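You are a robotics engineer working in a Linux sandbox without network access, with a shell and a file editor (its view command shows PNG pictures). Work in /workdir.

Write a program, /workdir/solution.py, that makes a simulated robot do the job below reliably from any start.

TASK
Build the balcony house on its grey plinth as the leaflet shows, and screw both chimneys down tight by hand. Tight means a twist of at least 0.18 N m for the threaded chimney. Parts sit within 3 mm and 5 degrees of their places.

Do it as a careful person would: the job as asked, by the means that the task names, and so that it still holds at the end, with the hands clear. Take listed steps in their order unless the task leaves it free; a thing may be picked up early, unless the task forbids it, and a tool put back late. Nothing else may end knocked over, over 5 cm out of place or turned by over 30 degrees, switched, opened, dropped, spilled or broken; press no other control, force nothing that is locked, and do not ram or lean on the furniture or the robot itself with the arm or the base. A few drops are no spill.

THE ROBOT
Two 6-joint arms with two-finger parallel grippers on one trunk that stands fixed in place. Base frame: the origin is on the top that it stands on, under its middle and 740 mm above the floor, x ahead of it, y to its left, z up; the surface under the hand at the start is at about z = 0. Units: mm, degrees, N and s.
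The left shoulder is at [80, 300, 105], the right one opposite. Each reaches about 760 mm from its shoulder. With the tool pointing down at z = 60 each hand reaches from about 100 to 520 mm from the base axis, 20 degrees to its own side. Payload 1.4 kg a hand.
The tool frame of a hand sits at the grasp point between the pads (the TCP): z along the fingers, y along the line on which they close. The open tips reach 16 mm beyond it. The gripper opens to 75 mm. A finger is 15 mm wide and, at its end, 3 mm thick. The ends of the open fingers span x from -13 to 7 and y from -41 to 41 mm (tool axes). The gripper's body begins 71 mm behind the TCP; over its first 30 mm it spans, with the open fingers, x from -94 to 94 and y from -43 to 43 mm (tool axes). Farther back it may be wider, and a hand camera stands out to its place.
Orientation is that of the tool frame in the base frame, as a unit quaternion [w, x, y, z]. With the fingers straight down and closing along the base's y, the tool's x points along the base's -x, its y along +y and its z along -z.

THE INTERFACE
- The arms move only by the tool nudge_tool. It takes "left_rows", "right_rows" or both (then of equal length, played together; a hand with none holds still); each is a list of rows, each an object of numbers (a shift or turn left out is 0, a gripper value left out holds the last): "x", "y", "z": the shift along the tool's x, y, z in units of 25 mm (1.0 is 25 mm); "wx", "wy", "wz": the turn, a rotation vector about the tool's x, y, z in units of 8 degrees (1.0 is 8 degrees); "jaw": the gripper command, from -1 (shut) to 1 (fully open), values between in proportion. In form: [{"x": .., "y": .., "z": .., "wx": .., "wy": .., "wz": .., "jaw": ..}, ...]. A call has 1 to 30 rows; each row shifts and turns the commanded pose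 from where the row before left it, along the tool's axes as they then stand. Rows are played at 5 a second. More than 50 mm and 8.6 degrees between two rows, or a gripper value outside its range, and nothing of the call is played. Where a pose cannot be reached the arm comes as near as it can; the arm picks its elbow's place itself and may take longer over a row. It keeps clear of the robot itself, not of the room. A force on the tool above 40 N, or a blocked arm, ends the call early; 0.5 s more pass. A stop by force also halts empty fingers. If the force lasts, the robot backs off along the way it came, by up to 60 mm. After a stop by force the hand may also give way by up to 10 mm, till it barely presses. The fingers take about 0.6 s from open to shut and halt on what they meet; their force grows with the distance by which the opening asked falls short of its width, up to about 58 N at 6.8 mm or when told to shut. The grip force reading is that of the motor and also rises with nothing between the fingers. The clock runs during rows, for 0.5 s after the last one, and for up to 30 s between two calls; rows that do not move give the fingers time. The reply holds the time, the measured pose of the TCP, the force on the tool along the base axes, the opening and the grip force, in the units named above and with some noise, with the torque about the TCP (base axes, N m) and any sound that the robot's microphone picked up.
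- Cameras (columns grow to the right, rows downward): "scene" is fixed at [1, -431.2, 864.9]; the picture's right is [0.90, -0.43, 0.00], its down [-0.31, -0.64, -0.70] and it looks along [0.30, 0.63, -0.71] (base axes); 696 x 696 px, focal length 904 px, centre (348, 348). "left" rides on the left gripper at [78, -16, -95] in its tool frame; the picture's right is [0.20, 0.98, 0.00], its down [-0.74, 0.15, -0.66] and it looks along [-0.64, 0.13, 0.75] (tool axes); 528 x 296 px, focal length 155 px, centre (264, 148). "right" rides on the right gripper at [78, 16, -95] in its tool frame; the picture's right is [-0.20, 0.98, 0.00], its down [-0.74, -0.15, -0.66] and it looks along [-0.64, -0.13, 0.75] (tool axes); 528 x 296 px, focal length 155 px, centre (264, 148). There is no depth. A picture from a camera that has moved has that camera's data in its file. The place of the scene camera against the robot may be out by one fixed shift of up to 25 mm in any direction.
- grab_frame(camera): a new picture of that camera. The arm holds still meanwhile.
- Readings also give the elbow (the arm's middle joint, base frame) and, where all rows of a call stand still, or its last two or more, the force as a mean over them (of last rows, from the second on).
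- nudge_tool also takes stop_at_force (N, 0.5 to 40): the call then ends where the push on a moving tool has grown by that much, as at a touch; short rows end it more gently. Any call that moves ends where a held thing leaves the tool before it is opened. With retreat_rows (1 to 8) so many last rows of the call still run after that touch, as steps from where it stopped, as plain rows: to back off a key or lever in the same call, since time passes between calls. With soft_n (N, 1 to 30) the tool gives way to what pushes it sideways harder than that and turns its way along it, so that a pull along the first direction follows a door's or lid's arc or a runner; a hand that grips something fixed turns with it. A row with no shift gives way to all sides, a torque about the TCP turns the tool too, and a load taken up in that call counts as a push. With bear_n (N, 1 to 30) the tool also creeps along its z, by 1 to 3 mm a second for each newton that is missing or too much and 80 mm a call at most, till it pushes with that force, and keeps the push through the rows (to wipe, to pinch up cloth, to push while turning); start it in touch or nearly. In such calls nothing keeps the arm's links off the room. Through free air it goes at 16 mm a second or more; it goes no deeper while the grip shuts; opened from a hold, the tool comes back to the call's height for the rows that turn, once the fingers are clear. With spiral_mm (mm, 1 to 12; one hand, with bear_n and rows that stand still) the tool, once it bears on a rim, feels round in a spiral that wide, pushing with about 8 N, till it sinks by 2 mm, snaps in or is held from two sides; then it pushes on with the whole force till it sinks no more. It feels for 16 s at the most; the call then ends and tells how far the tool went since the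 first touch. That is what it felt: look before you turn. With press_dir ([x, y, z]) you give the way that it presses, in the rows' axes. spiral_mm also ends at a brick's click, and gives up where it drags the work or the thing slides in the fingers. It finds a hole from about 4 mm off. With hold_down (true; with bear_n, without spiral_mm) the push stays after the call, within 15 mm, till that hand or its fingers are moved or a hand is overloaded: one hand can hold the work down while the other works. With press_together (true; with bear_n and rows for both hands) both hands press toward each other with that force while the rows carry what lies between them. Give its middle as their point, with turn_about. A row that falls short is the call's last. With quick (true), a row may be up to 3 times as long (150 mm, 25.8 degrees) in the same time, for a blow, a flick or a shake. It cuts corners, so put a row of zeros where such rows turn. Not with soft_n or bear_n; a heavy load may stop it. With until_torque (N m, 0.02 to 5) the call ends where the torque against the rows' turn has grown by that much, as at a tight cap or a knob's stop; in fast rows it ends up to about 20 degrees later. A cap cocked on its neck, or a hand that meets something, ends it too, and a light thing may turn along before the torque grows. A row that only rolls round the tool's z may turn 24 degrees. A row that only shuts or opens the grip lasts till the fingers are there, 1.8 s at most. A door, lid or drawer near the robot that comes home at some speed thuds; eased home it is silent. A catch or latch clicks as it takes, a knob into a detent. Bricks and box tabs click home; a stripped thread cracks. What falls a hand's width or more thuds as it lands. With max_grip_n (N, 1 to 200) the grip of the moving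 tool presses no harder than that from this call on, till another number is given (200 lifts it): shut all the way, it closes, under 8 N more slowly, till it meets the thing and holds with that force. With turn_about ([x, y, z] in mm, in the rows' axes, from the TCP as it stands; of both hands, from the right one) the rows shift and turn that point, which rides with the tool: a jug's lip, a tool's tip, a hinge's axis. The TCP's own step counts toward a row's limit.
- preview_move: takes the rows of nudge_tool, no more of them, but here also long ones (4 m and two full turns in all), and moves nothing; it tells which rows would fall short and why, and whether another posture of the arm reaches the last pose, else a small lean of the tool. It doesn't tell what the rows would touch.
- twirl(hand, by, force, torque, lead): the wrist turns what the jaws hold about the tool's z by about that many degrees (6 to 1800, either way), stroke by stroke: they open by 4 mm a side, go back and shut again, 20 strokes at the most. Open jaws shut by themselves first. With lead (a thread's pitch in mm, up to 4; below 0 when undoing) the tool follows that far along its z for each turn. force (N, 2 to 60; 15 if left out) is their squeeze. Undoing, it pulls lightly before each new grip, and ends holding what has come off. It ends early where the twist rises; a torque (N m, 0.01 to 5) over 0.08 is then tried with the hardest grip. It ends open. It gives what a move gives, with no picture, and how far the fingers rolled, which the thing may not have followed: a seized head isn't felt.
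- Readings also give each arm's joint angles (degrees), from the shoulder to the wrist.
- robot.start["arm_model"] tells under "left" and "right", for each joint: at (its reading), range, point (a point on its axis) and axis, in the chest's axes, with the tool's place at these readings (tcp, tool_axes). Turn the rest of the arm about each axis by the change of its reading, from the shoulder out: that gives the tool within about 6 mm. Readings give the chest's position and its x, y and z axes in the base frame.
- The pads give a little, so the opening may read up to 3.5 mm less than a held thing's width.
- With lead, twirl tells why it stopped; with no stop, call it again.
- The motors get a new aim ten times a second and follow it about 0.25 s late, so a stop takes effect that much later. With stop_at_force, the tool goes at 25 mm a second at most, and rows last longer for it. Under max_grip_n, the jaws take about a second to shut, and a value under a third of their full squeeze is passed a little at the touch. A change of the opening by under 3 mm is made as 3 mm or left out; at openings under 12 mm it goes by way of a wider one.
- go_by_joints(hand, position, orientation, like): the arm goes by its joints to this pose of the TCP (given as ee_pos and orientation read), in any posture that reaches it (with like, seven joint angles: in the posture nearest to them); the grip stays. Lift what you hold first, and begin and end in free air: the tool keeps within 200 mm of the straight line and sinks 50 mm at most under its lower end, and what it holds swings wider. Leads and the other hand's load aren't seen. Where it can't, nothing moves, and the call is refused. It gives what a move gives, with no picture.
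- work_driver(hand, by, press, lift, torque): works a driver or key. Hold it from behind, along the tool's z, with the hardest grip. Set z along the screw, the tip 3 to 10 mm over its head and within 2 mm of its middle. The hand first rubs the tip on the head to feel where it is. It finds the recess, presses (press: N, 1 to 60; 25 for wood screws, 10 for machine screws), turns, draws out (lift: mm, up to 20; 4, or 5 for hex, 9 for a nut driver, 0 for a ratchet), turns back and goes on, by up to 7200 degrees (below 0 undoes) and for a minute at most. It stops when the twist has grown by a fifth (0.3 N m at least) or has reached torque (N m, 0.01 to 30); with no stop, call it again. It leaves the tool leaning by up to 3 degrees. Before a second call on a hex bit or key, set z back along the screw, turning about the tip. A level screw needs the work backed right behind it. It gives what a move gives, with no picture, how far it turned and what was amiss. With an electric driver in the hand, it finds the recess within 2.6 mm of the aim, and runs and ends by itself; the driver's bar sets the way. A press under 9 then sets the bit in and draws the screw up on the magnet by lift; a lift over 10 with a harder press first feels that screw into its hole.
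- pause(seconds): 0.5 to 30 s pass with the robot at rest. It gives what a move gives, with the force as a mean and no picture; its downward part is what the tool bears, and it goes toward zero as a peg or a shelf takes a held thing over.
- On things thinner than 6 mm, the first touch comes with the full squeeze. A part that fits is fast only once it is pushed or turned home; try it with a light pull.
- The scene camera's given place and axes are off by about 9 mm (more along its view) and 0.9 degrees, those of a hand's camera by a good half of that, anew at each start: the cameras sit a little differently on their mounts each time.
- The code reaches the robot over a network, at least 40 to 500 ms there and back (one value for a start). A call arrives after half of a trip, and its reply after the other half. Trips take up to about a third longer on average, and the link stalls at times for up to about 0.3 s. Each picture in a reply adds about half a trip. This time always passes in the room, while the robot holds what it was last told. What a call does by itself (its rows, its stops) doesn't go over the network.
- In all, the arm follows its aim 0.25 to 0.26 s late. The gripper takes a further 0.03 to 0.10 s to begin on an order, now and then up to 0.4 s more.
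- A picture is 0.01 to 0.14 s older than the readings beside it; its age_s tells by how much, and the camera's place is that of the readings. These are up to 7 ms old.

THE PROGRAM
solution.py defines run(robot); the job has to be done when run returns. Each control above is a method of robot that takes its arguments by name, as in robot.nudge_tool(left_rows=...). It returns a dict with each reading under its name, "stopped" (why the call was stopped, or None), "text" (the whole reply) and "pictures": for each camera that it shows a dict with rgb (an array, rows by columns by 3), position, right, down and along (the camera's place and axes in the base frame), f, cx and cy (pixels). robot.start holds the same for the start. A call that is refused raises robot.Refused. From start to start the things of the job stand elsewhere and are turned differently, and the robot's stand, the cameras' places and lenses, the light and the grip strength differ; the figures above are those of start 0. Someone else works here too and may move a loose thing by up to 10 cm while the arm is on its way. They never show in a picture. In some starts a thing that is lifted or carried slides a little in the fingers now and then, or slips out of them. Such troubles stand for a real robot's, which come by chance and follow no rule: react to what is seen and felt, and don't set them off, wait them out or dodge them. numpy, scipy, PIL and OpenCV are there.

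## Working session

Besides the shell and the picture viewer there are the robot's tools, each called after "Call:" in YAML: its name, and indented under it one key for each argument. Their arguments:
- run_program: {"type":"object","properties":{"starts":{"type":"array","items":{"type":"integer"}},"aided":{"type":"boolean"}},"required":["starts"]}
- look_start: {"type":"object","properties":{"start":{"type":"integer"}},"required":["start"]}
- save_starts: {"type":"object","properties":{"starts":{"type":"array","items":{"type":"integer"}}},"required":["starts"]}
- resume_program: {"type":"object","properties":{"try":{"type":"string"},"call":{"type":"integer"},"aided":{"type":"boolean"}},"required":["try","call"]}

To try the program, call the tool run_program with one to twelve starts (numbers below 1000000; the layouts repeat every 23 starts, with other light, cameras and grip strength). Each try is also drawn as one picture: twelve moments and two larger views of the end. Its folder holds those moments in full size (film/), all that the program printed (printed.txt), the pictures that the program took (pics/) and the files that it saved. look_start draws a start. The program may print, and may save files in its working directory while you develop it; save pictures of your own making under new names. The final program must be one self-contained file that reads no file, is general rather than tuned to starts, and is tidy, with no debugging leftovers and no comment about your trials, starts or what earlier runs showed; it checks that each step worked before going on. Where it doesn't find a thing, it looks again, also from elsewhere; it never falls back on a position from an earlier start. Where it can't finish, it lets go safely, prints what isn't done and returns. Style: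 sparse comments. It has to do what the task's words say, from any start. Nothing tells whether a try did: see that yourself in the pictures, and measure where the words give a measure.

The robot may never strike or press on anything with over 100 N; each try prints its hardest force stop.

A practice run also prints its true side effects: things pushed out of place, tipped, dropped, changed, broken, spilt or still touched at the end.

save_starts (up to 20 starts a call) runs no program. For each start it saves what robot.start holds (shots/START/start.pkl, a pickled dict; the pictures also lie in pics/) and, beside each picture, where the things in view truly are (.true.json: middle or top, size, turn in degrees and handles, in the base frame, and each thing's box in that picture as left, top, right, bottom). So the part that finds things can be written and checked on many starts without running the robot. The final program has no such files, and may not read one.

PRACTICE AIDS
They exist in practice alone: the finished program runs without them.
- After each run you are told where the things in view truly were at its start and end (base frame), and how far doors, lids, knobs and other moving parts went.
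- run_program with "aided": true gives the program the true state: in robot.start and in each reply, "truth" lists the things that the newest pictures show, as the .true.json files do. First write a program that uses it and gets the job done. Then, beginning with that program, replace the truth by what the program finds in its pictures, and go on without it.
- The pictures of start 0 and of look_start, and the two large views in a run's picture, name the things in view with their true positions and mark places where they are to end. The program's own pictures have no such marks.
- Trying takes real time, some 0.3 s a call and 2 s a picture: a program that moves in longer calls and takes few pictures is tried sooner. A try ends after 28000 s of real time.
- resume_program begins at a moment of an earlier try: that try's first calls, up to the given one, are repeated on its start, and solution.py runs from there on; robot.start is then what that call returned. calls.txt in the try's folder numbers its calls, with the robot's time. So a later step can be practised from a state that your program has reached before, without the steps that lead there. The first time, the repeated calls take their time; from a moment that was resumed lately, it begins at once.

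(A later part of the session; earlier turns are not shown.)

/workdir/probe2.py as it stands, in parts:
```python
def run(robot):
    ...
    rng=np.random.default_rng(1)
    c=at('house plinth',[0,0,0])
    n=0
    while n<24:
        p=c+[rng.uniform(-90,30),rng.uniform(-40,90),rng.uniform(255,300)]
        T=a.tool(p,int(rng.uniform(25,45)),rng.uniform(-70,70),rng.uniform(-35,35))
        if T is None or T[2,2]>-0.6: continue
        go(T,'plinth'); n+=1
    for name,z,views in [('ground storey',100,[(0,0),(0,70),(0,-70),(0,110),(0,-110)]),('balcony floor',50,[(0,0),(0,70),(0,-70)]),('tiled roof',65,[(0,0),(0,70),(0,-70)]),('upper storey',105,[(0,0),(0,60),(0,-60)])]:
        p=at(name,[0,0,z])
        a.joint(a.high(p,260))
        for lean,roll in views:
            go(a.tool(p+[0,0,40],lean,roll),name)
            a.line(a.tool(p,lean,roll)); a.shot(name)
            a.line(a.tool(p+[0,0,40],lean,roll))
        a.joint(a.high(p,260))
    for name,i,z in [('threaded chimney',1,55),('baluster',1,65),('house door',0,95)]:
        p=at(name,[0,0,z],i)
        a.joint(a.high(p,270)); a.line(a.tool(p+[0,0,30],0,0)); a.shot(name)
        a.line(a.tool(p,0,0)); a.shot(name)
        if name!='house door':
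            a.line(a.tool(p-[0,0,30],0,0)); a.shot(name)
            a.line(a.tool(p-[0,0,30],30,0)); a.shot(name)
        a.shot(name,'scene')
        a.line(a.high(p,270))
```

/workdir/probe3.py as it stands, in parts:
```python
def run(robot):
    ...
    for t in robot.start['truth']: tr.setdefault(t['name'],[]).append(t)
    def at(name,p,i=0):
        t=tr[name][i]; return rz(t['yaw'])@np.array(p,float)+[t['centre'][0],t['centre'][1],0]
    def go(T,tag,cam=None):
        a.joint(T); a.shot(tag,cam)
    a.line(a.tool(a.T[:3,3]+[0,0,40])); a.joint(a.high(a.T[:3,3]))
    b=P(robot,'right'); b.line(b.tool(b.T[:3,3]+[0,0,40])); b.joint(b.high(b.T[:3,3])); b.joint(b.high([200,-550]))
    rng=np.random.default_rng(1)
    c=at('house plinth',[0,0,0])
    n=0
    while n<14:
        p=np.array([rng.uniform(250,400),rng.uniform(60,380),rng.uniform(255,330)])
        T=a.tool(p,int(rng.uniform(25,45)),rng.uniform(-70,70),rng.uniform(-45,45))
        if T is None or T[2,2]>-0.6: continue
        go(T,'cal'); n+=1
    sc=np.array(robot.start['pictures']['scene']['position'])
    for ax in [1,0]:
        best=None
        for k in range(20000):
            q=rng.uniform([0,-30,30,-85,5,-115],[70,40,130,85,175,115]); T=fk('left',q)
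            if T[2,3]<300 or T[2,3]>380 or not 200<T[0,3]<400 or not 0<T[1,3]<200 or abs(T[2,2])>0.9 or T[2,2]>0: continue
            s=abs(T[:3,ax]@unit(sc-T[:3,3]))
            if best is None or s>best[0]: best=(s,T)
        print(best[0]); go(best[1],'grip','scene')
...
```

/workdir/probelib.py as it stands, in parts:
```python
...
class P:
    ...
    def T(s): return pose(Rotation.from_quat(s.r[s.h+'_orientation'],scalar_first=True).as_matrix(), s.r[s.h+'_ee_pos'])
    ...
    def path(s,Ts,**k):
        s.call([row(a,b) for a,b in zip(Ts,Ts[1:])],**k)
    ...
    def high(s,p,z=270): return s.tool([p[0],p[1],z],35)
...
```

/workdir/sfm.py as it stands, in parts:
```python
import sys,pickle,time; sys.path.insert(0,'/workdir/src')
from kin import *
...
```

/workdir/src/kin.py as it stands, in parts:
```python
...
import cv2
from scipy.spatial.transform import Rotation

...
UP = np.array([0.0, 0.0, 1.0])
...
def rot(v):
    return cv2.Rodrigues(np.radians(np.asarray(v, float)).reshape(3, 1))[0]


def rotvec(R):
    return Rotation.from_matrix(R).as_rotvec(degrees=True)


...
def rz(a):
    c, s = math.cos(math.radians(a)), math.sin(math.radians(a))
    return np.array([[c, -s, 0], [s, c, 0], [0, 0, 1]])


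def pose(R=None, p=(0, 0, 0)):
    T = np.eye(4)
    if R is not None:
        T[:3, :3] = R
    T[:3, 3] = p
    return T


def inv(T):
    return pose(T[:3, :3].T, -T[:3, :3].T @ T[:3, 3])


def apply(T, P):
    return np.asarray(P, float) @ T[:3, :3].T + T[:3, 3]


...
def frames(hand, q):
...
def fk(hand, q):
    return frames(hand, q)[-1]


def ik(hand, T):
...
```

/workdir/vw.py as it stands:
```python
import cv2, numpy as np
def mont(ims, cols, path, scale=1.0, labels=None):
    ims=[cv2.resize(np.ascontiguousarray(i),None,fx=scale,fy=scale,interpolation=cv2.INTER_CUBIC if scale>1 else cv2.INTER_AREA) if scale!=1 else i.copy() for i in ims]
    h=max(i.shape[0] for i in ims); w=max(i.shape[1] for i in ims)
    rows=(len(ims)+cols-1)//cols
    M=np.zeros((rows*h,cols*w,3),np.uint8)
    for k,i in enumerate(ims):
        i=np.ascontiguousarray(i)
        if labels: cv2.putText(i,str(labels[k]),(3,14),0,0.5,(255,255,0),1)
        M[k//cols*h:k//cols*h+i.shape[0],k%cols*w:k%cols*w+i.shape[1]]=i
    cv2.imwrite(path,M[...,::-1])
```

View /workdir/v/a.png

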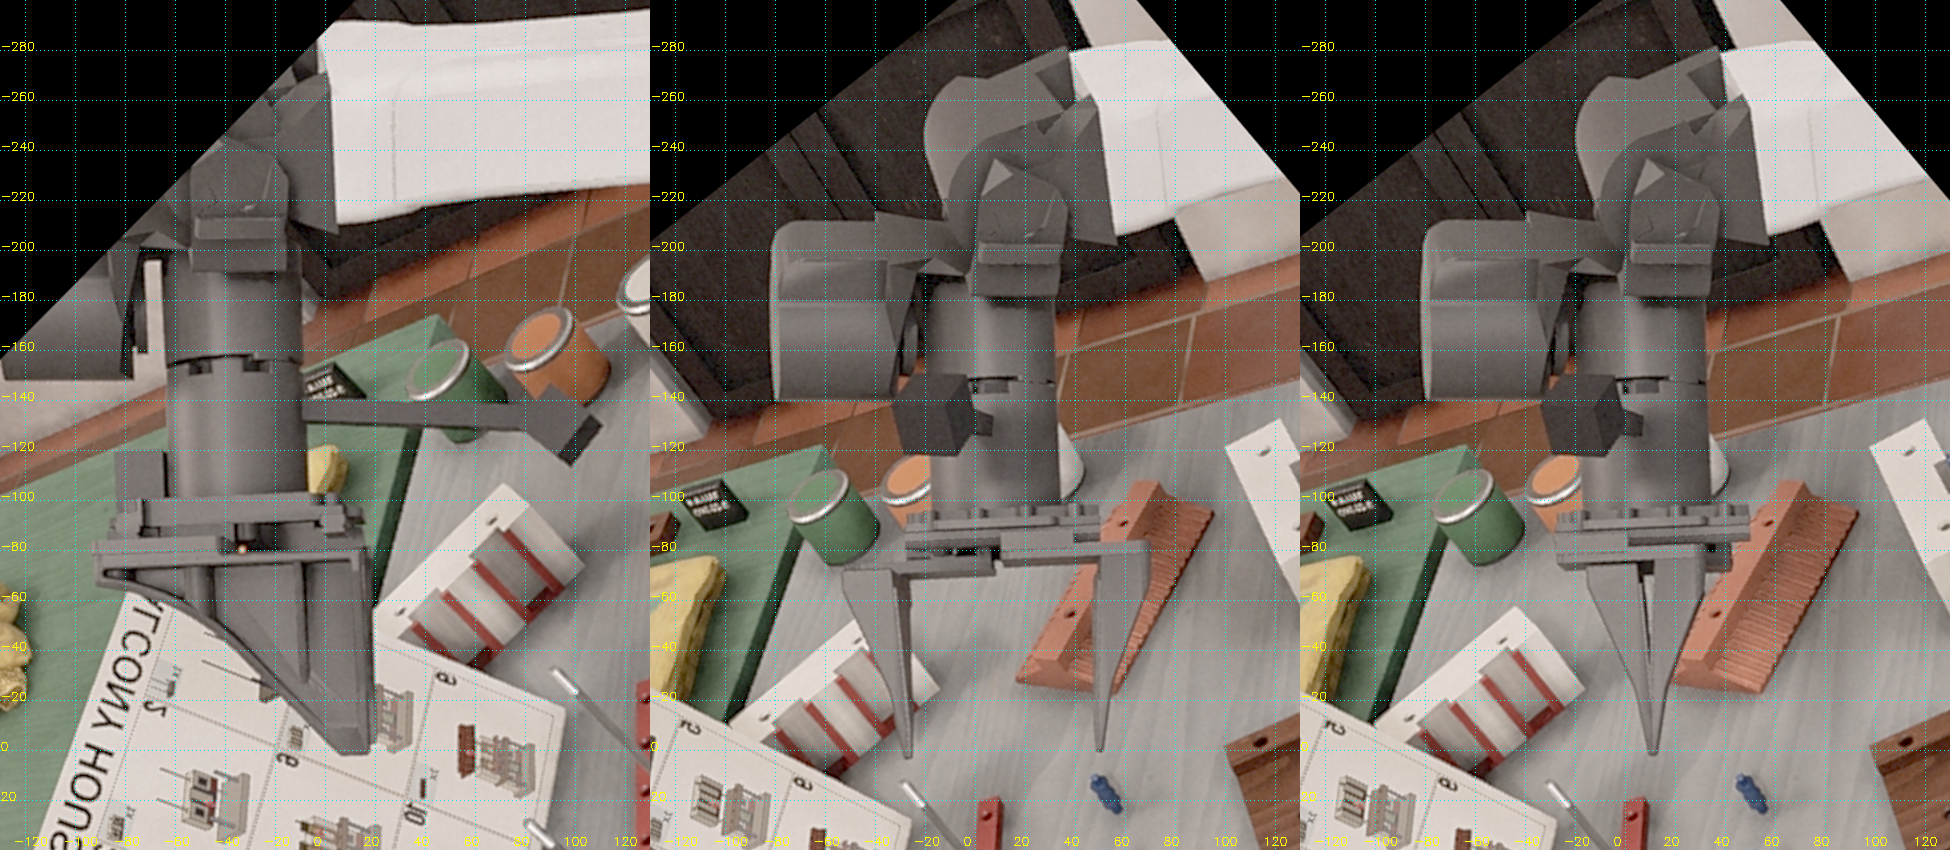

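```bash
cd /workdir
python3 - <<'EOF'
import pickle,sys
from vw import *
A=pickle.load(open('runs/004_start2/shots_left.pkl','rb'))
B=pickle.load(open('runs/005_start2/shots_left.pkl','rb'))
def crop(s,x,y,w,g=0.8):
    im=s['pic']['rgb']; h=w*3/4; k=640/w
    M=np.array([[-k,0,320+k*x],[0,-k,240+k*y]])
    return (255*(cv2.warpAffine(im,M,(640,480),flags=cv2.INTER_CUBIC)/255)**g).astype(np.uint8)
ims=[crop(A[27],270,110,180),crop(A[33],250,120,110),crop(A[47],285,75,190),crop(A[49],250,75,200),crop(A[60],258,146,80,0.6),crop(A[43],270,90,240),crop(B[34],262,135,80),crop(B[35],262,135,90),crop(B[30],262,110,260)]
mont(ims,3,'v/a.png')
EOF
```

```text
(no output)
```

View /workdir/v/a.png

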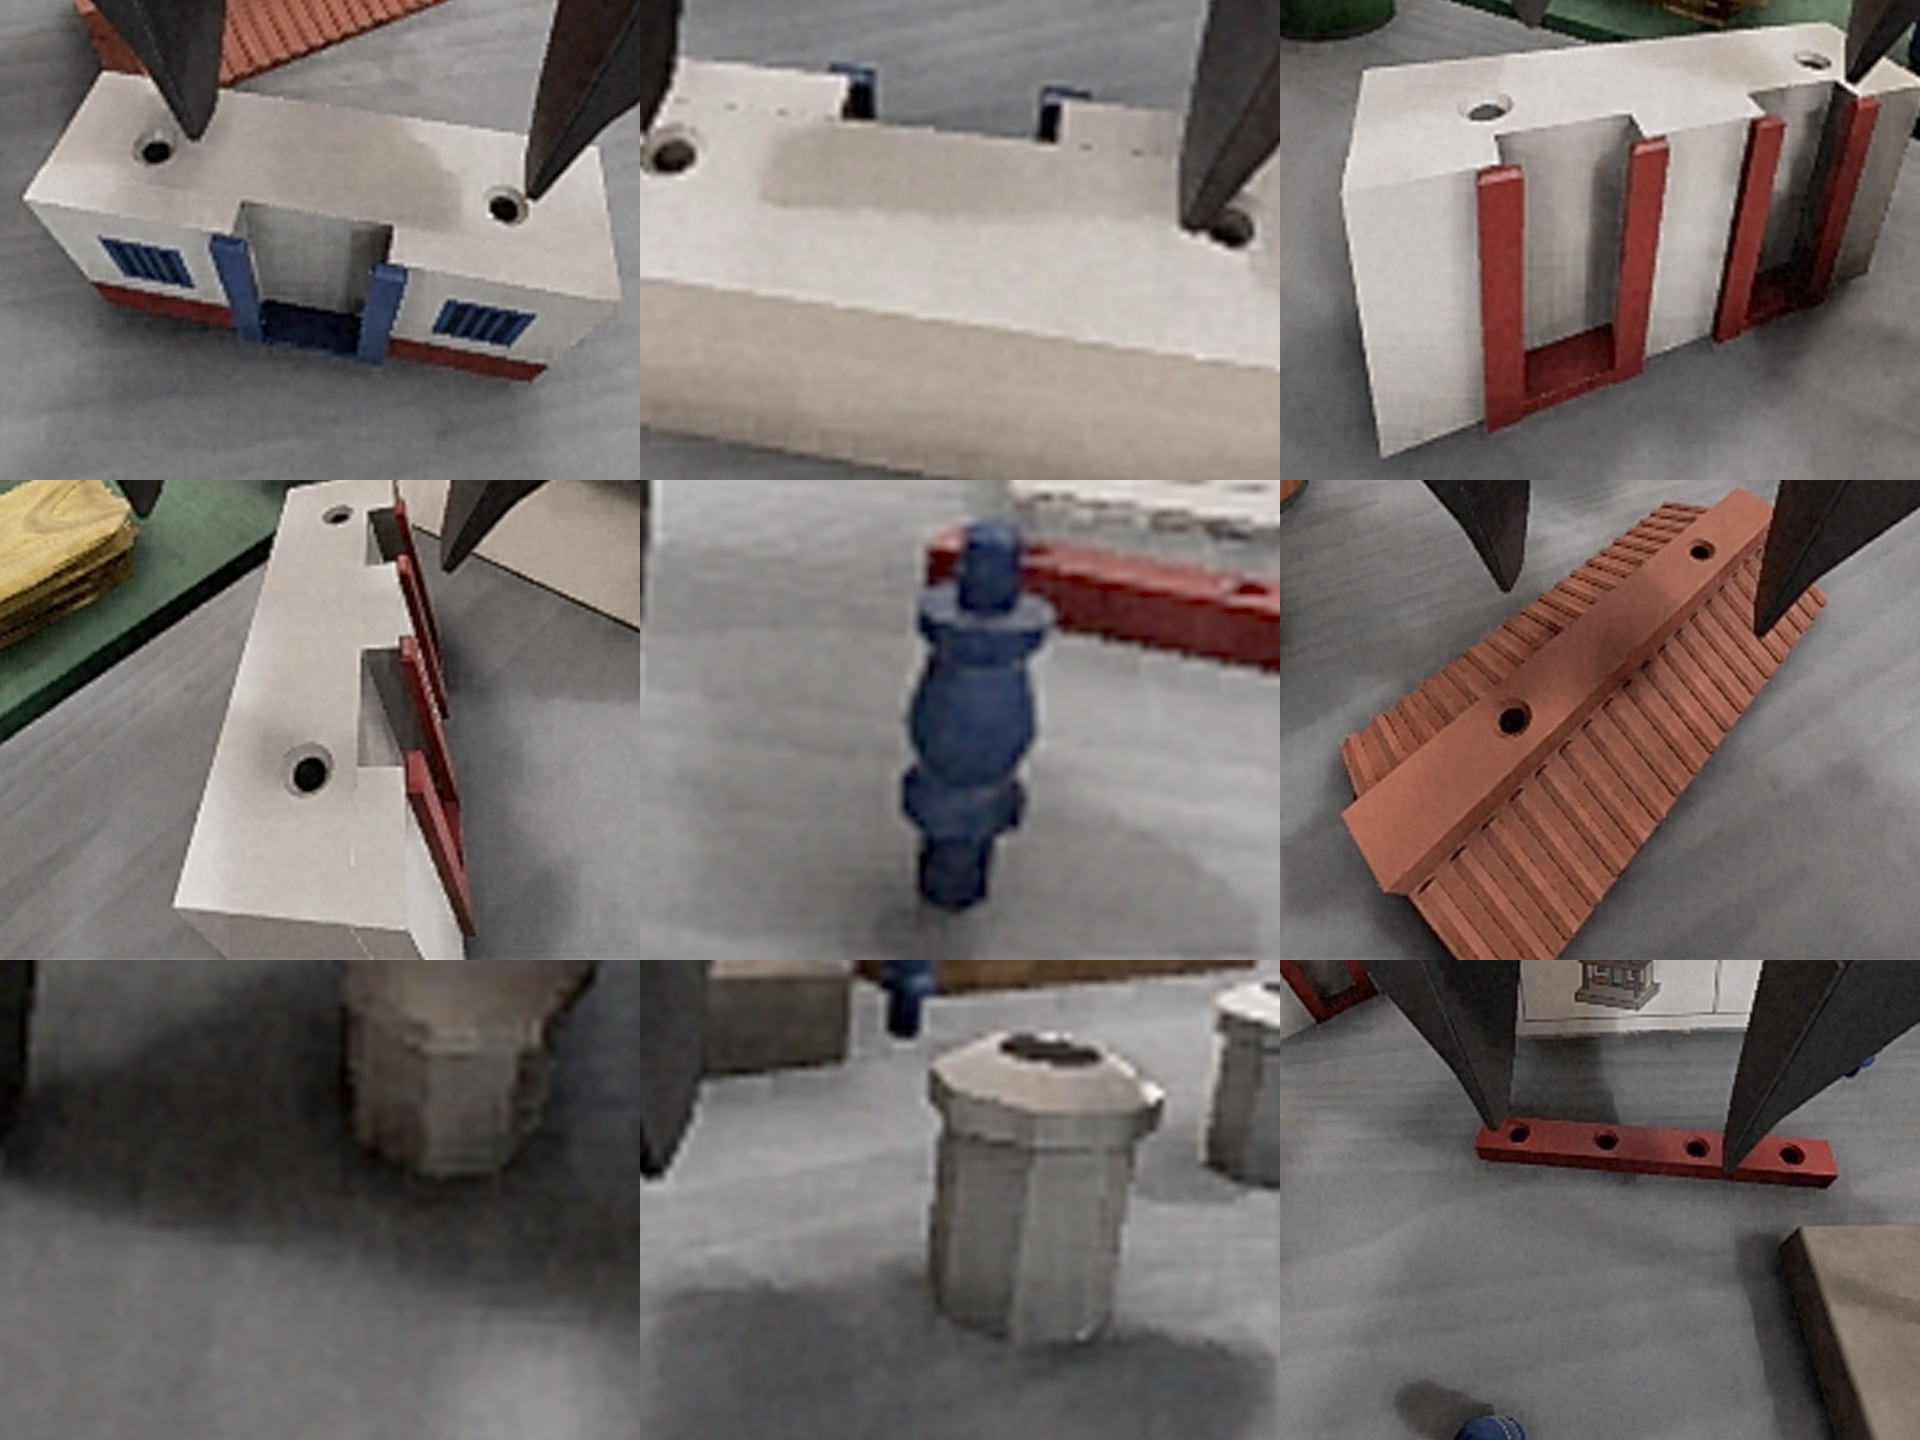

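```bash
cd /workdir; cat > src/solid.py <<'EOF'
from kin import *

(NOTHING, WHITE, STONE, STEEL, BLUE, RED, BROWN, CLAY, GREEN, YELLOW, WOOD, DARK, PAPER,
 ROBOT) = range(14)


def box(paint, x0, x1, y0, y1, z0, z1):
    ring = np.array([[x0, y0, z0], [x1, y0, z0], [x1, y1, z0], [x0, y1, z0]], float)
    return paint, ring, ring + (0, 0, z1 - z0), "sharp"


def drum(paint, x, y, z0, z1, r0, r1=None, sides=16):
    a = (np.arange(sides) + 0.5) * 2 * np.pi / sides
    swell = 1 / math.cos(math.pi / sides) if sides <= 8 else 1.007
    ring = np.c_[np.cos(a), np.sin(a), 0 * a] * swell
    top = ring * (r1 or r0) + (x, y, z1)
    return paint, ring * r0 + (x, y, z0), top, "sharp" if sides <= 8 else "round"


def hole(x, y, z, r, paint=DARK):
    return drum(paint, x, y, z - 0.1, z + 0.02, r)[:3] + ("flat",)


def patch(paint, x0, x1, y, z0, z1):
    ring = np.array([[x0, y, z0], [x1, y, z0], [x1, y, z1], [x0, y, z1]], float)
    out = np.array([0, np.sign(y), 0])
    return paint, ring - 0.1 * out, ring + 0.02 * out, "flat"


def beam(paint, x0, x1, section):
    ring = np.array([[x0, y, z] for y, z in section], float)
    return paint, ring, ring + (x1 - x0, 0, 0), "sharp"


class Shape:
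    """A union of convex solids, each spanned by two rings of corners."""

    def __init__(self, solids):
        self.paint = np.array([s[0] for s in solids])
        self.planes = np.zeros((len(solids), max(len(s[1]) for s in solids) + 2, 4))
        self.planes[..., 3] = 1
        self.corners = np.concatenate([np.r_[s[1], s[2]] for s in solids])
        self.low = np.array([np.r_[s[1], s[2]].min(0) for s in solids])
        self.high = np.array([np.r_[s[1], s[2]].max(0) for s in solids])
        self.middle = (self.low.min(0) + self.high.max(0)) / 2
        self.radius = np.linalg.norm(self.corners - self.middle, axis=1).max()
        edges = []
        for k, (_, A, B, style) in enumerate(solids):
            n, centre = len(A), (A.mean(0) + B.mean(0)) / 2
            A2, B2 = np.roll(A, -1, 0), np.roll(B, -1, 0)
            normal = np.r_[np.cross(B2 - A, B - A2),
                           [np.cross(A, A2).sum(0), np.cross(B, B2).sum(0)]]
            on = np.r_[(A + A2 + B + B2) / 4, [A.mean(0), B.mean(0)]]
            normal *= np.sign((normal * (on - centre)).sum(1))[:, None]
            normal /= np.linalg.norm(normal, axis=1)[:, None]
            self.planes[k, :n + 2] = np.c_[normal, (normal * on).sum(1)]
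            for i in range(n):
                edges.append((B[i], B2[i], normal[i], normal[n + 1], False))
                if style != "flat":
                    edges.append((A[i], A2[i], normal[i], normal[n], False))
                    edges.append((A[i], B[i], normal[i], normal[(i - 1) % n], style == "round"))
        self.a, self.b, self.n1, self.n2, self.round = (np.array(c) for c in zip(*edges))

    def cast(self, origin, rays):
        depth, paint = np.full(len(rays), np.inf), np.zeros(len(rays), int)
        normal = np.zeros((len(rays), 3))
        to = self.middle - origin
        near = np.nonzero(to @ to - (rays @ to) ** 2 < self.radius ** 2)[0]
        step = 1 / np.where(abs(rays[near]) < 1e-9, 1e-9, rays[near])[:, None]
        t0, t1 = (self.low - origin) * step, (self.high - origin) * step
        ray, solid = np.nonzero(np.maximum(t0, t1).min(2) > np.minimum(t0, t1).max(2).clip(0))
        if len(ray):
            ray, planes = near[ray], self.planes[solid]
            rate = np.einsum("pfi,pi->pf", planes[..., :3], rays[ray])
            rate[abs(rate) < 1e-9] = 1e-9
            t = (self.planes[..., 3] - self.planes[..., :3] @ origin)[solid] / rate
            enter = np.where(rate < 0, t, -np.inf)
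            face, first = enter.argmax(1), enter.max(1)
            hit = np.nonzero((first < np.where(rate > 0, t, np.inf).min(1)) & (first > 0))[0]
            hit = hit[np.argsort(-first[hit])]
            depth[ray[hit]], paint[ray[hit]] = first[hit], self.paint[solid[hit]]
            normal[ray[hit]] = planes[hit, face[hit], :3]
        return depth, paint, normal


class Node:
    """A pose under a parent, with the spread (mm, degrees) allowed round its prior."""

    def __init__(self, T, parent=None, spread=None, shape=None):
        self.parent, self.shape = parent, shape
        self.put(T, spread)

    def put(self, T, spread=None):
        self.T, self.prior = T.copy(), T.copy()
        self.info = None if spread is None else np.diag(1 / np.square(np.asarray(spread, float)))

    @property
    def world(self):
        return self.T if self.parent is None else self.parent.world @ self.T

    def chain(self):
        return [self] + (self.parent.chain() if self.parent else [])


def cast(origin, rays, bodies):
    depth, paint = np.full(len(rays), np.inf), np.zeros(len(rays), int)
    normal, which = np.zeros((len(rays), 3)), np.full(len(rays), -1)
    for k, body in enumerate(bodies):
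        W = body.world
        d, p, n = body.shape.cast(apply(inv(W), origin), rays @ W[:3, :3])
        first = d < depth
        depth[first], paint[first], which[first] = d[first], p[first], k
        normal[first] = n[first] @ W[:3, :3].T
    return depth, paint, normal, which
EOF
cat > src/see.py <<'EOF'
from solid import *

OPPONENT = np.array([[1 / 3, 1 / 3, 1 / 3], [1.0, -1.0, 0.0], [-0.45, -0.45, 0.9]], np.float32)


def camera_pose(picture):
    u, _, v = np.linalg.svd(np.array([picture["right"], picture["down"], picture["along"]]).T)
    return pose(u @ v, picture["position"])


def lookup(image, uv, how=cv2.INTER_LINEAR):
    flat = (uv.reshape(-1, 2) - 0.5).clip(-9, 9999).astype(np.float32)
    grid = np.zeros((len(flat) // 512 * 512 + 512, 2), np.float32)
    grid[:len(flat)] = flat
    out = cv2.remap(image, grid.reshape(-1, 512, 2), None, how, borderMode=cv2.BORDER_REPLICATE)
    return out.reshape(len(grid), -1)[:len(flat)].reshape(uv.shape[:-1] + image.shape[2:])


class View:
    def __init__(self, picture, node, robot_bodies=()):
        self.rgb, self.f = np.asarray(picture["rgb"]), picture["f"]
        self.centre = np.array([picture["cx"], picture["cy"]])
        self.size = np.array(self.rgb.shape[1::-1])
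        self.node, self.robot_bodies = node, list(robot_bodies)
        self.image = cv2.GaussianBlur(self.rgb.astype(np.float32) @ OPPONENT.T, (0, 0), 0.55)

    @property
    def eye(self):
        return self.node.world[:3, 3]

    def project(self, P):
        c = apply(inv(self.node.world), P)
        return c[..., :2] / np.maximum(c[..., 2:], 1e-3) * self.f + self.centre

    def rays(self, uv):
        d = np.concatenate([(uv - self.centre) / self.f, np.ones(uv.shape[:-1] + (1,))], -1)
        return d / np.linalg.norm(d, axis=-1, keepdims=True) @ self.node.world[:3, :3].T

    def within(self, uv, rim=3):
        return ((uv > rim) & (uv < self.size - rim)).all(-1)


class Outline:
    """Points on the edges of a body that one view can see."""

    def __init__(self, view, body, others=(), gap=2.5):
        self.view, self.body = view, body
        shape, W = body.shape, body.world
        eye = apply(inv(W), view.eye)
        front1, front2 = (((eye - shape.a) * n).sum(1) > 0 for n in (shape.n1, shape.n2))
        edge = np.nonzero(np.where(shape.round, front1 != front2, front1 | front2))[0]
        a, b = shape.a[edge] - eye, shape.b[edge] - eye
        la, lb = np.linalg.norm(a, axis=1), np.linalg.norm(b, axis=1)
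        length = np.linalg.norm(a / la[:, None] - b / lb[:, None], axis=1) * view.f / gap
        count = np.ceil(length + 1e-6).astype(int)
        i = np.repeat(np.arange(len(edge)), count)
        s = (np.arange(len(i)) - (np.cumsum(count) - count)[i] + 0.5) / count[i]
        s = s * la[i] / (s * la[i] + (1 - s) * lb[i])
        self.edge, self.share = edge[i], s
        self.along = (b - a)[i]
        self.points = shape.a[edge[i]] + self.along * s[:, None]
        self.along /= np.linalg.norm(self.along, axis=1)[:, None]
        self.weight = (length / count)[i]
        self.paints = np.zeros((len(i), 2), int)
        self.keep(view.within(self.pixels()[0]) & (self.weight > 0.08))
        uv, n = self.pixels()
        rays = view.rays(uv + n * np.array([0, -0.2, 0.2, -1.9, 1.9])[:, None, None])
        bodies = [body] + [o for o in list(others) + view.robot_bodies if o is not body]
        depth, paint, normal, which = cast(view.eye, rays.reshape(-1, 3), bodies)
        depth, paint = depth.clip(0, 1e5).reshape(5, -1), paint.reshape(5, -1)
        normal, which = normal.reshape(5, -1, 3), which.reshape(5, -1)

        def differ(j, k, limit):
            bent = ((normal[j] * normal[k]).sum(1) < limit) & (paint[j] != NOTHING)
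            return (paint[j] != paint[k]) | bent

        reach = np.linalg.norm(self.points - eye, axis=1)
        self.weight *= np.where(paint[1] != paint[2], 1.0, 0.5)
        self.weight *= np.where(differ(1, 3, -0.2) | differ(2, 4, -0.2), 0.3, 1.0)
        flat = ~shape.round[self.edge]
        self.weight *= np.where((differ(1, 3, 0.5) | differ(2, 4, 0.5)) & flat, 0.5, 1.0)
        self.paints = paint[1:3].T
        hidden = ((paint == ROBOT) & (which > 0) & (depth < reach + 3)).any(0)
        self.keep((depth[0] > reach - 0.2) & differ(1, 2, 0.85) & ~hidden)

    def keep(self, mask):
        for name in ("edge", "share", "points", "along", "weight", "paints"):
            setattr(self, name, getattr(self, name)[mask])

    def pixels(self):
        W = self.body.world
        uv = self.view.project(apply(W, self.points))
        t = self.view.project(apply(W, self.points + 0.05 * self.along)) - uv
        t /= np.linalg.norm(t, axis=1)[:, None] + 1e-12
        return uv, np.c_[-t[:, 1], t[:, 0]]

    def match(self, reach):
        """Finds the picture's edge across each point, within about reach pixels."""
        uv, n = self.pixels()
        s = np.arange(-math.ceil(2 * reach) - 3, math.ceil(2 * reach) + 4) * 0.5
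        line = uv[:, None] + n[:, None] * s[:, None]
        side = np.c_[n[:, 1], -n[:, 0]][:, None]
        taps = [lookup(self.view.image, line + k * side, cv2.INTER_CUBIC) for k in (-1.1, 0, 1.1)]
        mean = sum(taps) / 3
        slope = np.linalg.norm(mean[:, 2:] - mean[:, :-2], axis=2)
        skew = np.linalg.norm(taps[2] - taps[0], axis=2)[:, 2:-2] / 2.2
        left, mid, right = slope[:, :-2], slope[:, 1:-1], slope[:, 2:]
        force = (mid - skew - 1.0).clip(0) / (mean[:, 2:-2, 0].clip(0) + 30)
        force = force / (force + 0.045) * ((mid >= left) & (mid > right))
        best = (force * np.exp(-(s[2:-2] / reach) ** 2 * 0.7)).argmax(1)
        row = np.arange(len(uv))
        left, mid, right = left[row, best], mid[row, best], right[row, best]
        shift = s[2:-2][best] + (0.25 * (right - left) / (2 * mid - left - right + 1e-6)).clip(-0.3, 0.3)
        self.normal, self.target, self.force = n, uv + n * shift[:, None], force[row, best]

    def residual(self):
        P = apply(self.body.world, self.points)
        C = self.view.node.world
        c = apply(inv(C), P)
        z = np.maximum(c[:, 2:], 1.0)
        x = c[:, :2] / z
        miss = ((x * self.view.f + self.view.centre - self.target) * self.normal).sum(1)
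        pull = np.c_[self.normal, -(self.normal * x).sum(1)] * self.view.f / z @ C[:3, :3].T
        return miss, P, pull

    def support(self):
        """The weight of the points that lie on an edge of the picture."""
        miss = self.residual()[0]
        return float((self.weight * (self.force / 0.45).clip(0, 1) * np.exp(-(miss / 0.8) ** 2)).sum())


def twist(D):
    return np.r_[D[:3, 3], rotvec(D[:3, :3])]


def untwist(x):
    return pose(rot(x[3:]), x[:3])


def normal_equations(outlines, nodes, scale):
    H, g = np.zeros((6 * len(nodes),) * 2), np.zeros(6 * len(nodes))
    for o in outlines:
        miss, P, pull = o.residual()
        w = o.weight * o.force / (1 + (miss / scale) ** 2) ** 2 / (0.45 * scale + 0.2) ** 2
        J = np.zeros((len(miss), len(g)))
        for k, node in enumerate(nodes):
            sign = (node in o.body.chain()) - (node in o.view.node.chain())
            if sign:
                W = node.world
                J[:, 6 * k:6 * k + 3] = sign * pull @ W[:3, :3]
                J[:, 6 * k + 3:6 * k + 6] = sign * np.radians(np.cross(P - W[:3, 3], pull)) @ W[:3, :3]
        H += J.T @ (J * w[:, None])
        g += J.T @ (w * miss)
    for k, node in enumerate(nodes):
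        H[6 * k:6 * k + 6, 6 * k:6 * k + 6] += node.info
        g[6 * k:6 * k + 6] += node.info @ twist(inv(node.prior) @ node.T)
    return H, g


def align(views, bodies, nodes, others=(), reaches=(3.0, 2.0, 1.2, 1.2)):
    """Moves the nodes till the bodies' edges lie on those of the pictures."""
    outlines, anchors = [], []
    for reach in reaches:
        if not outlines or any(abs(o.pixels()[0] - a).max() > 1.0 for o, a in zip(outlines, anchors)):
            outlines = [Outline(v, b, list(bodies) + list(others)) for v in views for b in bodies]
            outlines = [o for o in outlines if len(o.points)]
            anchors = [o.pixels()[0] for o in outlines]
        for o in outlines:
            o.match(reach)
        for scale in (1.2 * reach, 0.8 * reach, 0.6 * reach):
            H, g = normal_equations(outlines, nodes, scale)
            for node, step in zip(nodes, -np.linalg.solve(H, g).reshape(-1, 6)):
                node.T = node.T @ untwist(step)
    return outlines


def agreement(outlines, body=None):
    """The share of the expected edges that is seen, and their amount."""
    mine = [o for o in outlines if body is None or o.body is body]
    total = sum(o.weight.sum() for o in mine)
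    return sum(o.support() for o in mine) / (total + 1.0), total
EOF
cat > src/calib.py <<'EOF'
from see import *

MOUNT = {"left": pose(rot([-34.33, -27.93, 74.71]), (77.1, -15.7, -94.2)),
         "right": pose(rot([-29.47, -36.23, 96.87]), (77.3, 16.55, -95.65))}
# Joint zeros (6), camera mount (6), sag of joints 2 to 4, play of joint 1.
ERROR_MEAN = np.r_[np.zeros(12), 0.0, 0.0, 0.0, 0.15]
ERROR_SPREAD = np.r_[[2.0] * 6, [4.0] * 3, [0.6] * 3, 0.2, 0.2, 0.6, 0.1]
JOINT_PLAY = np.array([0.12, 0.12, 0.12, 0.12, 0.18, 0.18])


def gravity_moments(hand, q):
    _, B, C, D, E, F, _ = frames(hand, q)
    b, c, d, e, f = B[:3, 3], C[:3, 3], D[:3, 3], E[:3, 3], apply(F, (5, 0, 70))
    masses = [(1.5, (b + c) / 2), (1.0, (c + d) / 2), (0.85, (d + 3 * e) / 4), (0.7, f)]
    out = np.cross(B[:3, 1], UP) * 0.00981
    return np.array([sum(m * (p - o) @ out for m, p in masses[k:]) for k, o in enumerate((b, c, d))])


def joint_error(hand, error, q, swing):
    """True less read joint angles; swing (-1 to 1) is the way that joint 1 went last."""
    return error[:6] + np.r_[-error[15] * swing, error[12:15] * gravity_moments(hand, q), 0, 0]


def feature_tracks(views, masks):
    sift = cv2.SIFT_create(contrastThreshold=0.02, enable_precise_upscale=True)
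    spots, words = [], []
    for view, mask in zip(views, masks):
        keys, d = sift.detectAndCompute(cv2.cvtColor(view.rgb, cv2.COLOR_RGB2GRAY), mask)
        spots.append(np.array([k.pt for k in keys]).reshape(-1, 2) + 0.5)
        words.append(np.sqrt(d / d.sum(1, keepdims=True)) if len(keys) > 20 else None)
    root = {}

    def find(a):
        while root.setdefault(a, a) != a:
            a = root[a]
        return a

    for i, j in zip(*np.triu_indices(len(views), 1)):
        if words[i] is None or words[j] is None:
            continue
        like = words[i] @ words[j].T
        top = 1 - np.partition(like, -2, 1)[:, -2:]
        b = like.argmax(1)
        a = np.nonzero((top[:, 1] < 0.6 * top[:, 0]) & (like.argmax(0)[b] == np.arange(len(b))))[0]
        if len(a) < 16:
            continue
        x, y = ((spots[k][s] - views[k].centre) / views[k].f for k, s in ((i, a), (j, b[a])))
        _, good = cv2.findEssentialMat(x, y, np.eye(3), cv2.RANSAC, 0.999, 0.8 / views[i].f)
        if good is not None and good.sum() >= 14:
            for s in a[good.ravel() > 0]:
                root[find((i, s))] = find((j, b[s]))
    groups = {}
    for a in list(root):
        groups.setdefault(find(a), []).append(a)
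    return [[(i, spots[i][s]) for i, s in group] for group in groups.values()
            if len({i for i, _ in group}) == len(group) >= 3]


def triangulate(views, tracks):
    points, sightings = [], []
    for track in tracks:
        i, uv = track[0]
        tries = views[i].eye + views[i].rays(uv) * np.geomspace(80, 4000, 30)[:, None]
        miss = np.max([np.linalg.norm(views[k].project(tries) - p, axis=1) for k, p in track], 0)
        if miss.min() < 35:
            sightings += [(k, len(points), *p) for k, p in track]
            points.append(tries[miss.argmin()])
    return np.array(points).reshape(-1, 3), np.array(sightings).reshape(-1, 4)


def feature_equations(views, points, sightings, scale):
    """Normal equations of the cameras' twists, and a function that moves the points after them."""
    view, point = sightings[:, :2].astype(int).T
    C = np.array([v.node.world for v in views])[view]
    f = np.array([v.f for v in views])[view, None]
    c = np.einsum("nji,nj->ni", C[:, :3, :3], points[point] - C[:, :3, 3])
    c[:, 2] = np.maximum(c[:, 2], 5)
    x = c[:, :2] / c[:, 2:]
    miss = f * x + np.array([v.centre for v in views])[view] - sightings[:, 2:]
    root_w = 1 / np.sqrt(1 + (miss ** 2).sum(1, keepdims=True) / scale ** 2) / 0.35
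    Jc = np.concatenate([np.tile(np.eye(2), (len(c), 1, 1)), -x[..., None]], 2)
    Jc *= (root_w * f / c[:, 2:])[..., None]
    miss = (miss * root_w)[..., None]
    Jp = Jc @ C[:, :3, :3].transpose(0, 2, 1)
    Jv = np.concatenate([-Jc, np.radians(np.cross(Jc, c[:, None]))], 2)
    Jpt, Jvt = Jp.transpose(0, 2, 1), Jv.transpose(0, 2, 1)
    n, m = len(views), len(points)
    U, g, W = np.zeros((n, 6, 6)), np.zeros((n, 6, 1)), np.zeros((m, n, 6, 3))
    V, gp = np.tile(np.eye(3) * 1e-5, (m, 1, 1)), np.zeros((m, 3, 1))
    np.add.at(U, view, Jvt @ Jv)
    np.add.at(g, view, Jvt @ miss)
    np.add.at(V, point, Jpt @ Jp)
    np.add.at(gp, point, Jpt @ miss)
    W[point, view] = Jvt @ Jp
    W, V = W.reshape(m, 6 * n, 3), np.linalg.inv(V)

    def follow(twists):
        points[:] -= (V @ (gp + (twists @ W)[..., None]))[..., 0]

    H = block_diag(*U) - np.tensordot(W @ V, W, ([0, 2], [0, 2]))
    return H, g.ravel() - (W @ (V @ gp)).sum(0).ravel(), follow
EOF
sed -i 's/^from scipy.spatial.transform import Rotation/from scipy.linalg import block_diag\nfrom scipy.spatial.transform import Rotation/' src/kin.py
cat > pshapes.py <<'EOF'
import sys; sys.path.insert(0,'/workdir/src')
from calib import *
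def plinth(h=16,rx=45,ry=25,rr=3,rt=212.5,px=66,py=-42,pw=5,pt=86,L=85,W=60):
    return [box(STONE,-L,L,-W,W,0,h)]+[f for s in (-1,1) for f in (drum(STEEL,s*rx,ry,h,rt,rr),box(BLUE,s*px-pw,s*px+pw,py-pw,py+pw,h,pt))]
def ground(L=70,b=23,f=-21,s=-9,w=20,H=70,fi=15,fo=23,ff=-23,ft=68,sill=5,band=14,w0=36,w1=58,wz0=30,wz1=52,hx=45,hy=3,hr=5):
    o=[box(WHITE,-L,L,s,b,0,H),box(BLUE,-w,w,f,s,0,sill)]
    for k in (-1,1):
        o+=[box(WHITE,k*w,k*L,f,s,0,H),box(BLUE,k*fi,k*fo,ff,f,0,ft),patch(RED,k*fo,k*L,f,0,band),patch(BLUE,k*w0,k*w1,f,wz0,wz1),hole(k*hx,hy,H,hr)]
    return o
def upper(L=70,b=23,f=-21,s=-9,c=30,w=16,H=72,fi=11,fo=19,ff=-23,ft=70,sill=7,hx=45,hy=3,hr=5):
    o=[box(WHITE,-L,L,s,b,0,H),box(WHITE,w-c,c-w,f,s,0,H)]
    for k in (-1,1):
        o+=[box(WHITE,k*(c+w),k*L,f,s,0,H),box(RED,k*c-w,k*c+w,f,s,0,sill),hole(k*hx,hy,H,hr)]+[box(RED,k*c+j*fi,k*c+j*fo,ff,f,0,ft) for j in (-1,1)]
    return o
def floor(L=78,W=47.5,t=8,r=-25.5,H=18,hx=45,hy=25,hr=5,by=-36.5,b0=18,b1=54,br=6):
    return [box(BROWN,-L,L,r,W,0,t),box(BROWN,-L,L,-W,r,0,H)]+[f for k in (-1,1) for f in (hole(k*hx,hy,t,hr),hole(k*b0,by,H,br),hole(k*b1,by,H,br))]
def roof(L=88,W=46,e=5,w=12,z=24,H=36,hx=45,hr=4.5,L2=88,hy=0):
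    return [beam(CLAY,-L,L,[(-W,0),(W,0),(W,e),(w,z),(-w,z),(-W,e)]),box(CLAY,-L2,L2,-w,w,z-1,H),hole(hx,hy,H,hr),hole(-hx,hy,H,hr)]
def rail(L=70,W=8,H=11,b0=18,b1=54,br=4.5):
    return [box(RED,-L,L,-W,W,0,H)]+[hole(k*b,0,H,br) for k in (-1,1) for b in (b0,b1)]
def baluster(r0=4.5,z0=10,z1=13,rc=6.4,z2=30,z3=33,r1=3,H=40,rb=6.3,rn=4.3,zb0=19,zb1=24):
    return [drum(BLUE,0,0,0,z0,r0),drum(BLUE,0,0,z0,z1,rc),drum(BLUE,0,0,z1,zb0,rn,rb),drum(BLUE,0,0,zb0,zb1,rb),drum(BLUE,0,0,zb1,z2,rb,rn),drum(BLUE,0,0,z2,z3,rc),drum(BLUE,0,0,z3,H,r1)]
def chimney(r=10.5,z0=22,z1=26,rc=12,rt=6,H=30,hr=5):
    return [drum(WHITE,0,0,0,z0,r,sides=8),drum(WHITE,0,0,z0,z1,rc,sides=8),drum(WHITE,0,0,z1,H,rc,rt,sides=8),hole(0,0,H,hr)]
def door(w=18,t=4,H=63,x0=2,x1=13,z0=40,z1=56):
    return [box(GREEN,-w,w,-t,t,0,H)]+[patch(DARK,k*x0,k*x1,-t,z0,z1) for k in (-1,1)]
def shutter(w=14,t=4,H=63,x0=1.5,x1=10,z0=40,z1=56):
    return [box(YELLOW,-w,w,-t,t,0,H)]+[patch(DARK,k*x0,k*x1,-t,z0,z1) for k in (-1,1)]
def rack(L=90,W=14,H=20):
    return [box(WOOD,-L,L,-W,W,0,H)]
def pegs(L=100,W=15,H=14,b0=25,b1=75,br=6):
    return [box(WOOD,-L,L,-W,W,0,H)]+[hole(k*b,0,H,br) for k in (-1,1) for b in (b0,b1)]
def leaflet(L=210,y1=0,H=265):
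    return [beam(PAPER,-L,L,[(-96.5,0),(-95.5,0),(y1+1,H),(y1,H)])]
EOF
cat >> vw.py <<'EOF'
def overlay(view, outlines, k=3, pad=12, size=None, gamma=0.8, dots=True):
    uv=[o.pixels()[0] for o in outlines if o.view is view and len(o.points)]
    if not uv: uv=[np.array([[0,0],view.size],float)]
    uv=np.concatenate(uv); lo=uv.min(0)-pad; hi=uv.max(0)+pad
    if size: k=min(size[0]/(hi-lo)[0],size[1]/(hi-lo)[1],9); c=(lo+hi)/2; lo=c-np.array(size)/k/2; wh=size
    else: wh=tuple(((hi-lo)*k).astype(int))
    M=np.array([[k,0,(0.5-lo[0])*k-0.5],[0,k,(0.5-lo[1])*k-0.5]])
    im=(255*(cv2.warpAffine(view.rgb,M,wh,flags=cv2.INTER_CUBIC)/255)**gamma).astype(np.uint8)
    if dots:
        for p in (uv-lo)*k-0.5: cv2.circle(im,(int(p[0]*8),int(p[1]*8)),7,(0,255,0),-1,cv2.LINE_AA,3)
    return im
EOF
cat > meas0.py <<'EOF'
from pshapes import *
from vw import *
import pickle
np.set_printoptions(precision=2,suppress=True,linewidth=200)
S=[s for r in ('004','005') for s in pickle.load(open(f'runs/{r}_start2/shots_left.pkl','rb')) if s['cam']=='left']
h='left'
views=[View(s['pic'],Node(camera_pose(s['pic']))) for s in S]
Q=[ik(h,v.node.T@inv(MOUNT[h])) for v in views]
sw=[0]
for a,b in zip(Q,Q[1:]): sw.append(float(np.clip(sw[-1]+(b[0]-a[0])/0.2,-1,1)))
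G=np.array([cv2.cvtColor(s['pic']['rgb'],cv2.COLOR_RGB2GRAY) for s in S])
m=(np.percentile(G,80,axis=0)<75).astype(np.uint8); m[:110]=0; m[195:,85:215]=1; m[235:,120:400]=1
m=(1-cv2.dilate(m,np.ones((9,9))))*255
P,obs=triangulate(views,feature_tracks(views,[m]*len(S))); print(len(P),np.bincount(obs[:,0].astype(int)))
n=len(S); x=np.r_[ERROR_MEAN,np.zeros(6*n)]; sp=np.r_[ERROR_SPREAD,np.tile(JOINT_PLAY,n)]; x0=x.copy()
def cam(e,eps,i): return fk(h,Q[i]+joint_error(h,e,Q[i],sw[i])+eps)@MOUNT[h]@untwist(e[6:12])
def setcams(x):
    M=np.zeros((6*n,len(x)))
    for i in range(n):
        y=np.r_[x[:16],x[16+6*i:22+6*i]]; C=cam(y[:16],y[16:],i); views[i].node.T=C
        for k in range(22):
            z=y.copy(); z[k]+=0.01; M[6*i:6*i+6,k if k<16 else k+6*i]=twist(inv(C)@cam(z[:16],z[16:],i))/0.01
    return M
if __name__=='__main__':
    for it in range(14):
        M=setcams(x); H,g,fo=feature_equations(views,P,obs,max(0.4,8*0.6**it))
        A=M.T@H@M+np.diag(1/sp**2); dx=-np.linalg.solve(A,M.T@g+(x-x0)/sp**2); x+=dx; fo(M@dx)
    print(x[:16]); print(np.sqrt(np.diag(np.linalg.inv(A)))[:16]); print(x[16:].reshape(-1,6)[:24].std(0))
    pickle.dump((x,P),open('cal2.pkl','wb'))
EOF
time python3 meas0.py
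```

```text
1542 [150 241 111 163 108 242 226 259 155 166 156 174 256 115 243 159 165 244  94 240 237 170 173 190   0   0   0   0   0   0   0   0   0   0   0   0   5   3   0   0   0   0   0   0   0   0  32  19  86
  89  38  38  65  76  47   0  39  35  30  17  60  43 132 230 117 154  38 189 159 187  90 184 114 138 168 147 182 195  33  33  69  31  69  39  72   9   7   2  13  56  78  48]
[ 1.42  0.48 -0.36  1.92  0.51  1.53  2.88 -1.79  5.32  0.3   0.43  0.    0.05  0.14  0.4   0.13]
[0.25 0.07 0.39 0.14 0.06 0.55 1.16 0.27 0.25 0.04 0.36 0.42 0.01 0.07 0.09 0.02]
[0.07 0.03 0.04 0.03 0.12 0.06]
real	0m37.338s
user	1m7.253s
sys	0m0.691s
```

```bash
cd /workdir; cat > meas1.py <<'EOF'
import os; os.environ['OPENBLAS_NUM_THREADS']='1'
from meas0 import *
import json, inspect, itertools
from scipy.optimize import least_squares
FN={'house plinth':plinth,'ground storey':ground,'upper storey':upper,'balcony floor':floor,'tiled roof':roof,'handrail':rail,'baluster':baluster,'threaded chimney':chimney,'house door':door,'balcony shutter':shutter}
PAR={f.__name__:{k:v.default for k,v in inspect.signature(f).parameters.items()} for f in list(FN.values())+[rack,pegs,leaflet]}
if os.path.exists('par.json'):
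    for k,v in json.load(open('par.json')).items(): PAR[k].update({a:b for a,b in v.items() if a in PAR[k]})
SH={k:Shape(globals()[k](**PAR[k])) for k in PAR}
def bodies_of(tr):
    out=[]
    for t in tr:
        if t['name'] in FN and t['tilt']<5:
            k=FN[t['name']].__name__
            b=Node(pose(rz(t['yaw']),[*t['centre'][:2],t['foot_top_z'][0]]),None,[.3,.3,.1,.03,.03,.3],SH[k]); b.kind=k; out.append(b)
    return out
x,P=pickle.load(open('cal2.pkl','rb')); setcams(x)
HV=[]
def fingers(w):
    o=[box(ROBOT,-102,9,-62,62,-92,-58)]
    for k in(-1,1):
        a=np.array([[-70,w/2-1,-60],[10,w/2-1,-60],[10,w/2+24,-60],[-70,w/2+24,-60]])*[1,k,1]; b=np.array([[-6,w/2-2,16],[10,w/2-2,16],[10,w/2+5,16],[-6,w/2+5,16]])*[1,k,1]
        o.append((ROBOT,a,b,'sharp'))
    return Shape(o)
for s,v in zip(S,views):
    v.node.put(v.node.T,[3,3,3,.7,.7,.7]); v.robot_bodies=[Node(inv(MOUNT[h]@untwist(x[6:12])),v.node,None,fingers(s['w']))]; v.bodies=bodies_of(s['truth']); v.tag=s['tag']; HV.append(v)
SV=[]
for st in range(26):
    p=pickle.load(open(f'shots/{st}/start.pkl','rb'))['pictures']['scene']; tr=json.load(open(f'shots/{st}/pics/000_scene.true.json'))['things']
    v=View(p,Node(camera_pose(p))); v.bodies=bodies_of(tr); C=v.node.T
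    bx=[t.get('box') for t in tr if t['name'] in FN and t['tilt']<5]
    def res(d):
        v.node.T=C@untwist(d); r=[]
        for b,q in zip(v.bodies,bx):
            if q: uv=v.project(apply(b.world,b.shape.corners)); r+=list(np.r_[uv.min(0),uv.max(0)]-q)
        return np.r_[r,d/[20,20,30,2,2,2]]
    d=least_squares(res,least_squares(res,np.zeros(6),loss='soft_l1').x,loss='cauchy').x; v.node.put(C@untwist(d),[20,20,20,2,2,2]); v.d=d; SV.append(v)
if __name__=='__main__':
    print(np.array([v.d for v in SV]).std(0),np.abs([v.d for v in SV]).max(0))
    ims=[]
    for v,k in [(SV[15],'plinth'),(HV[80],'plinth'),(HV[27],'ground'),(HV[47],'upper'),(HV[35],'floor'),(HV[43],'roof'),(HV[88],'rail'),(HV[59],'baluster'),(HV[93],'chimney'),(SV[2],'door'),(SV[2],'shutter'),(SV[2],'roof')]:
        bs=[b for b in v.bodies if b.kind==k]; b=min(bs,key=lambda b:np.linalg.norm(b.T[:3,3]-v.eye))
        align([v],v.bodies,[v.node],reaches=(5,3,2,1.2))
        ims.append(overlay(v,[Outline(v,b,v.bodies)],size=(480,400)))
    mont(ims,4,'v/a.png')
EOF
time python3 meas1.py
```

```text
1542 [150 241 111 163 108 242 226 259 155 166 156 174 256 115 243 159 165 244  94 240 237 170 173 190   0   0   0   0   0   0   0   0   0   0   0   0   5   3   0   0   0   0   0   0   0   0  32  19  86
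  89  38  38  65  76  47   0  39  35  30  17  60  43 132 230 117 154  38 189 159 187  90 184 114 138 168 147 182 195  33  33  69  31  69  39  72   9   7   2  13  56  78  48]
[ 8.46  5.85 11.24  0.52  0.47  0.49] [19.38 20.21 30.08  1.17  1.1   0.88]
real	0m35.828s
user	0m36.394s
sys	0m0.511s
```

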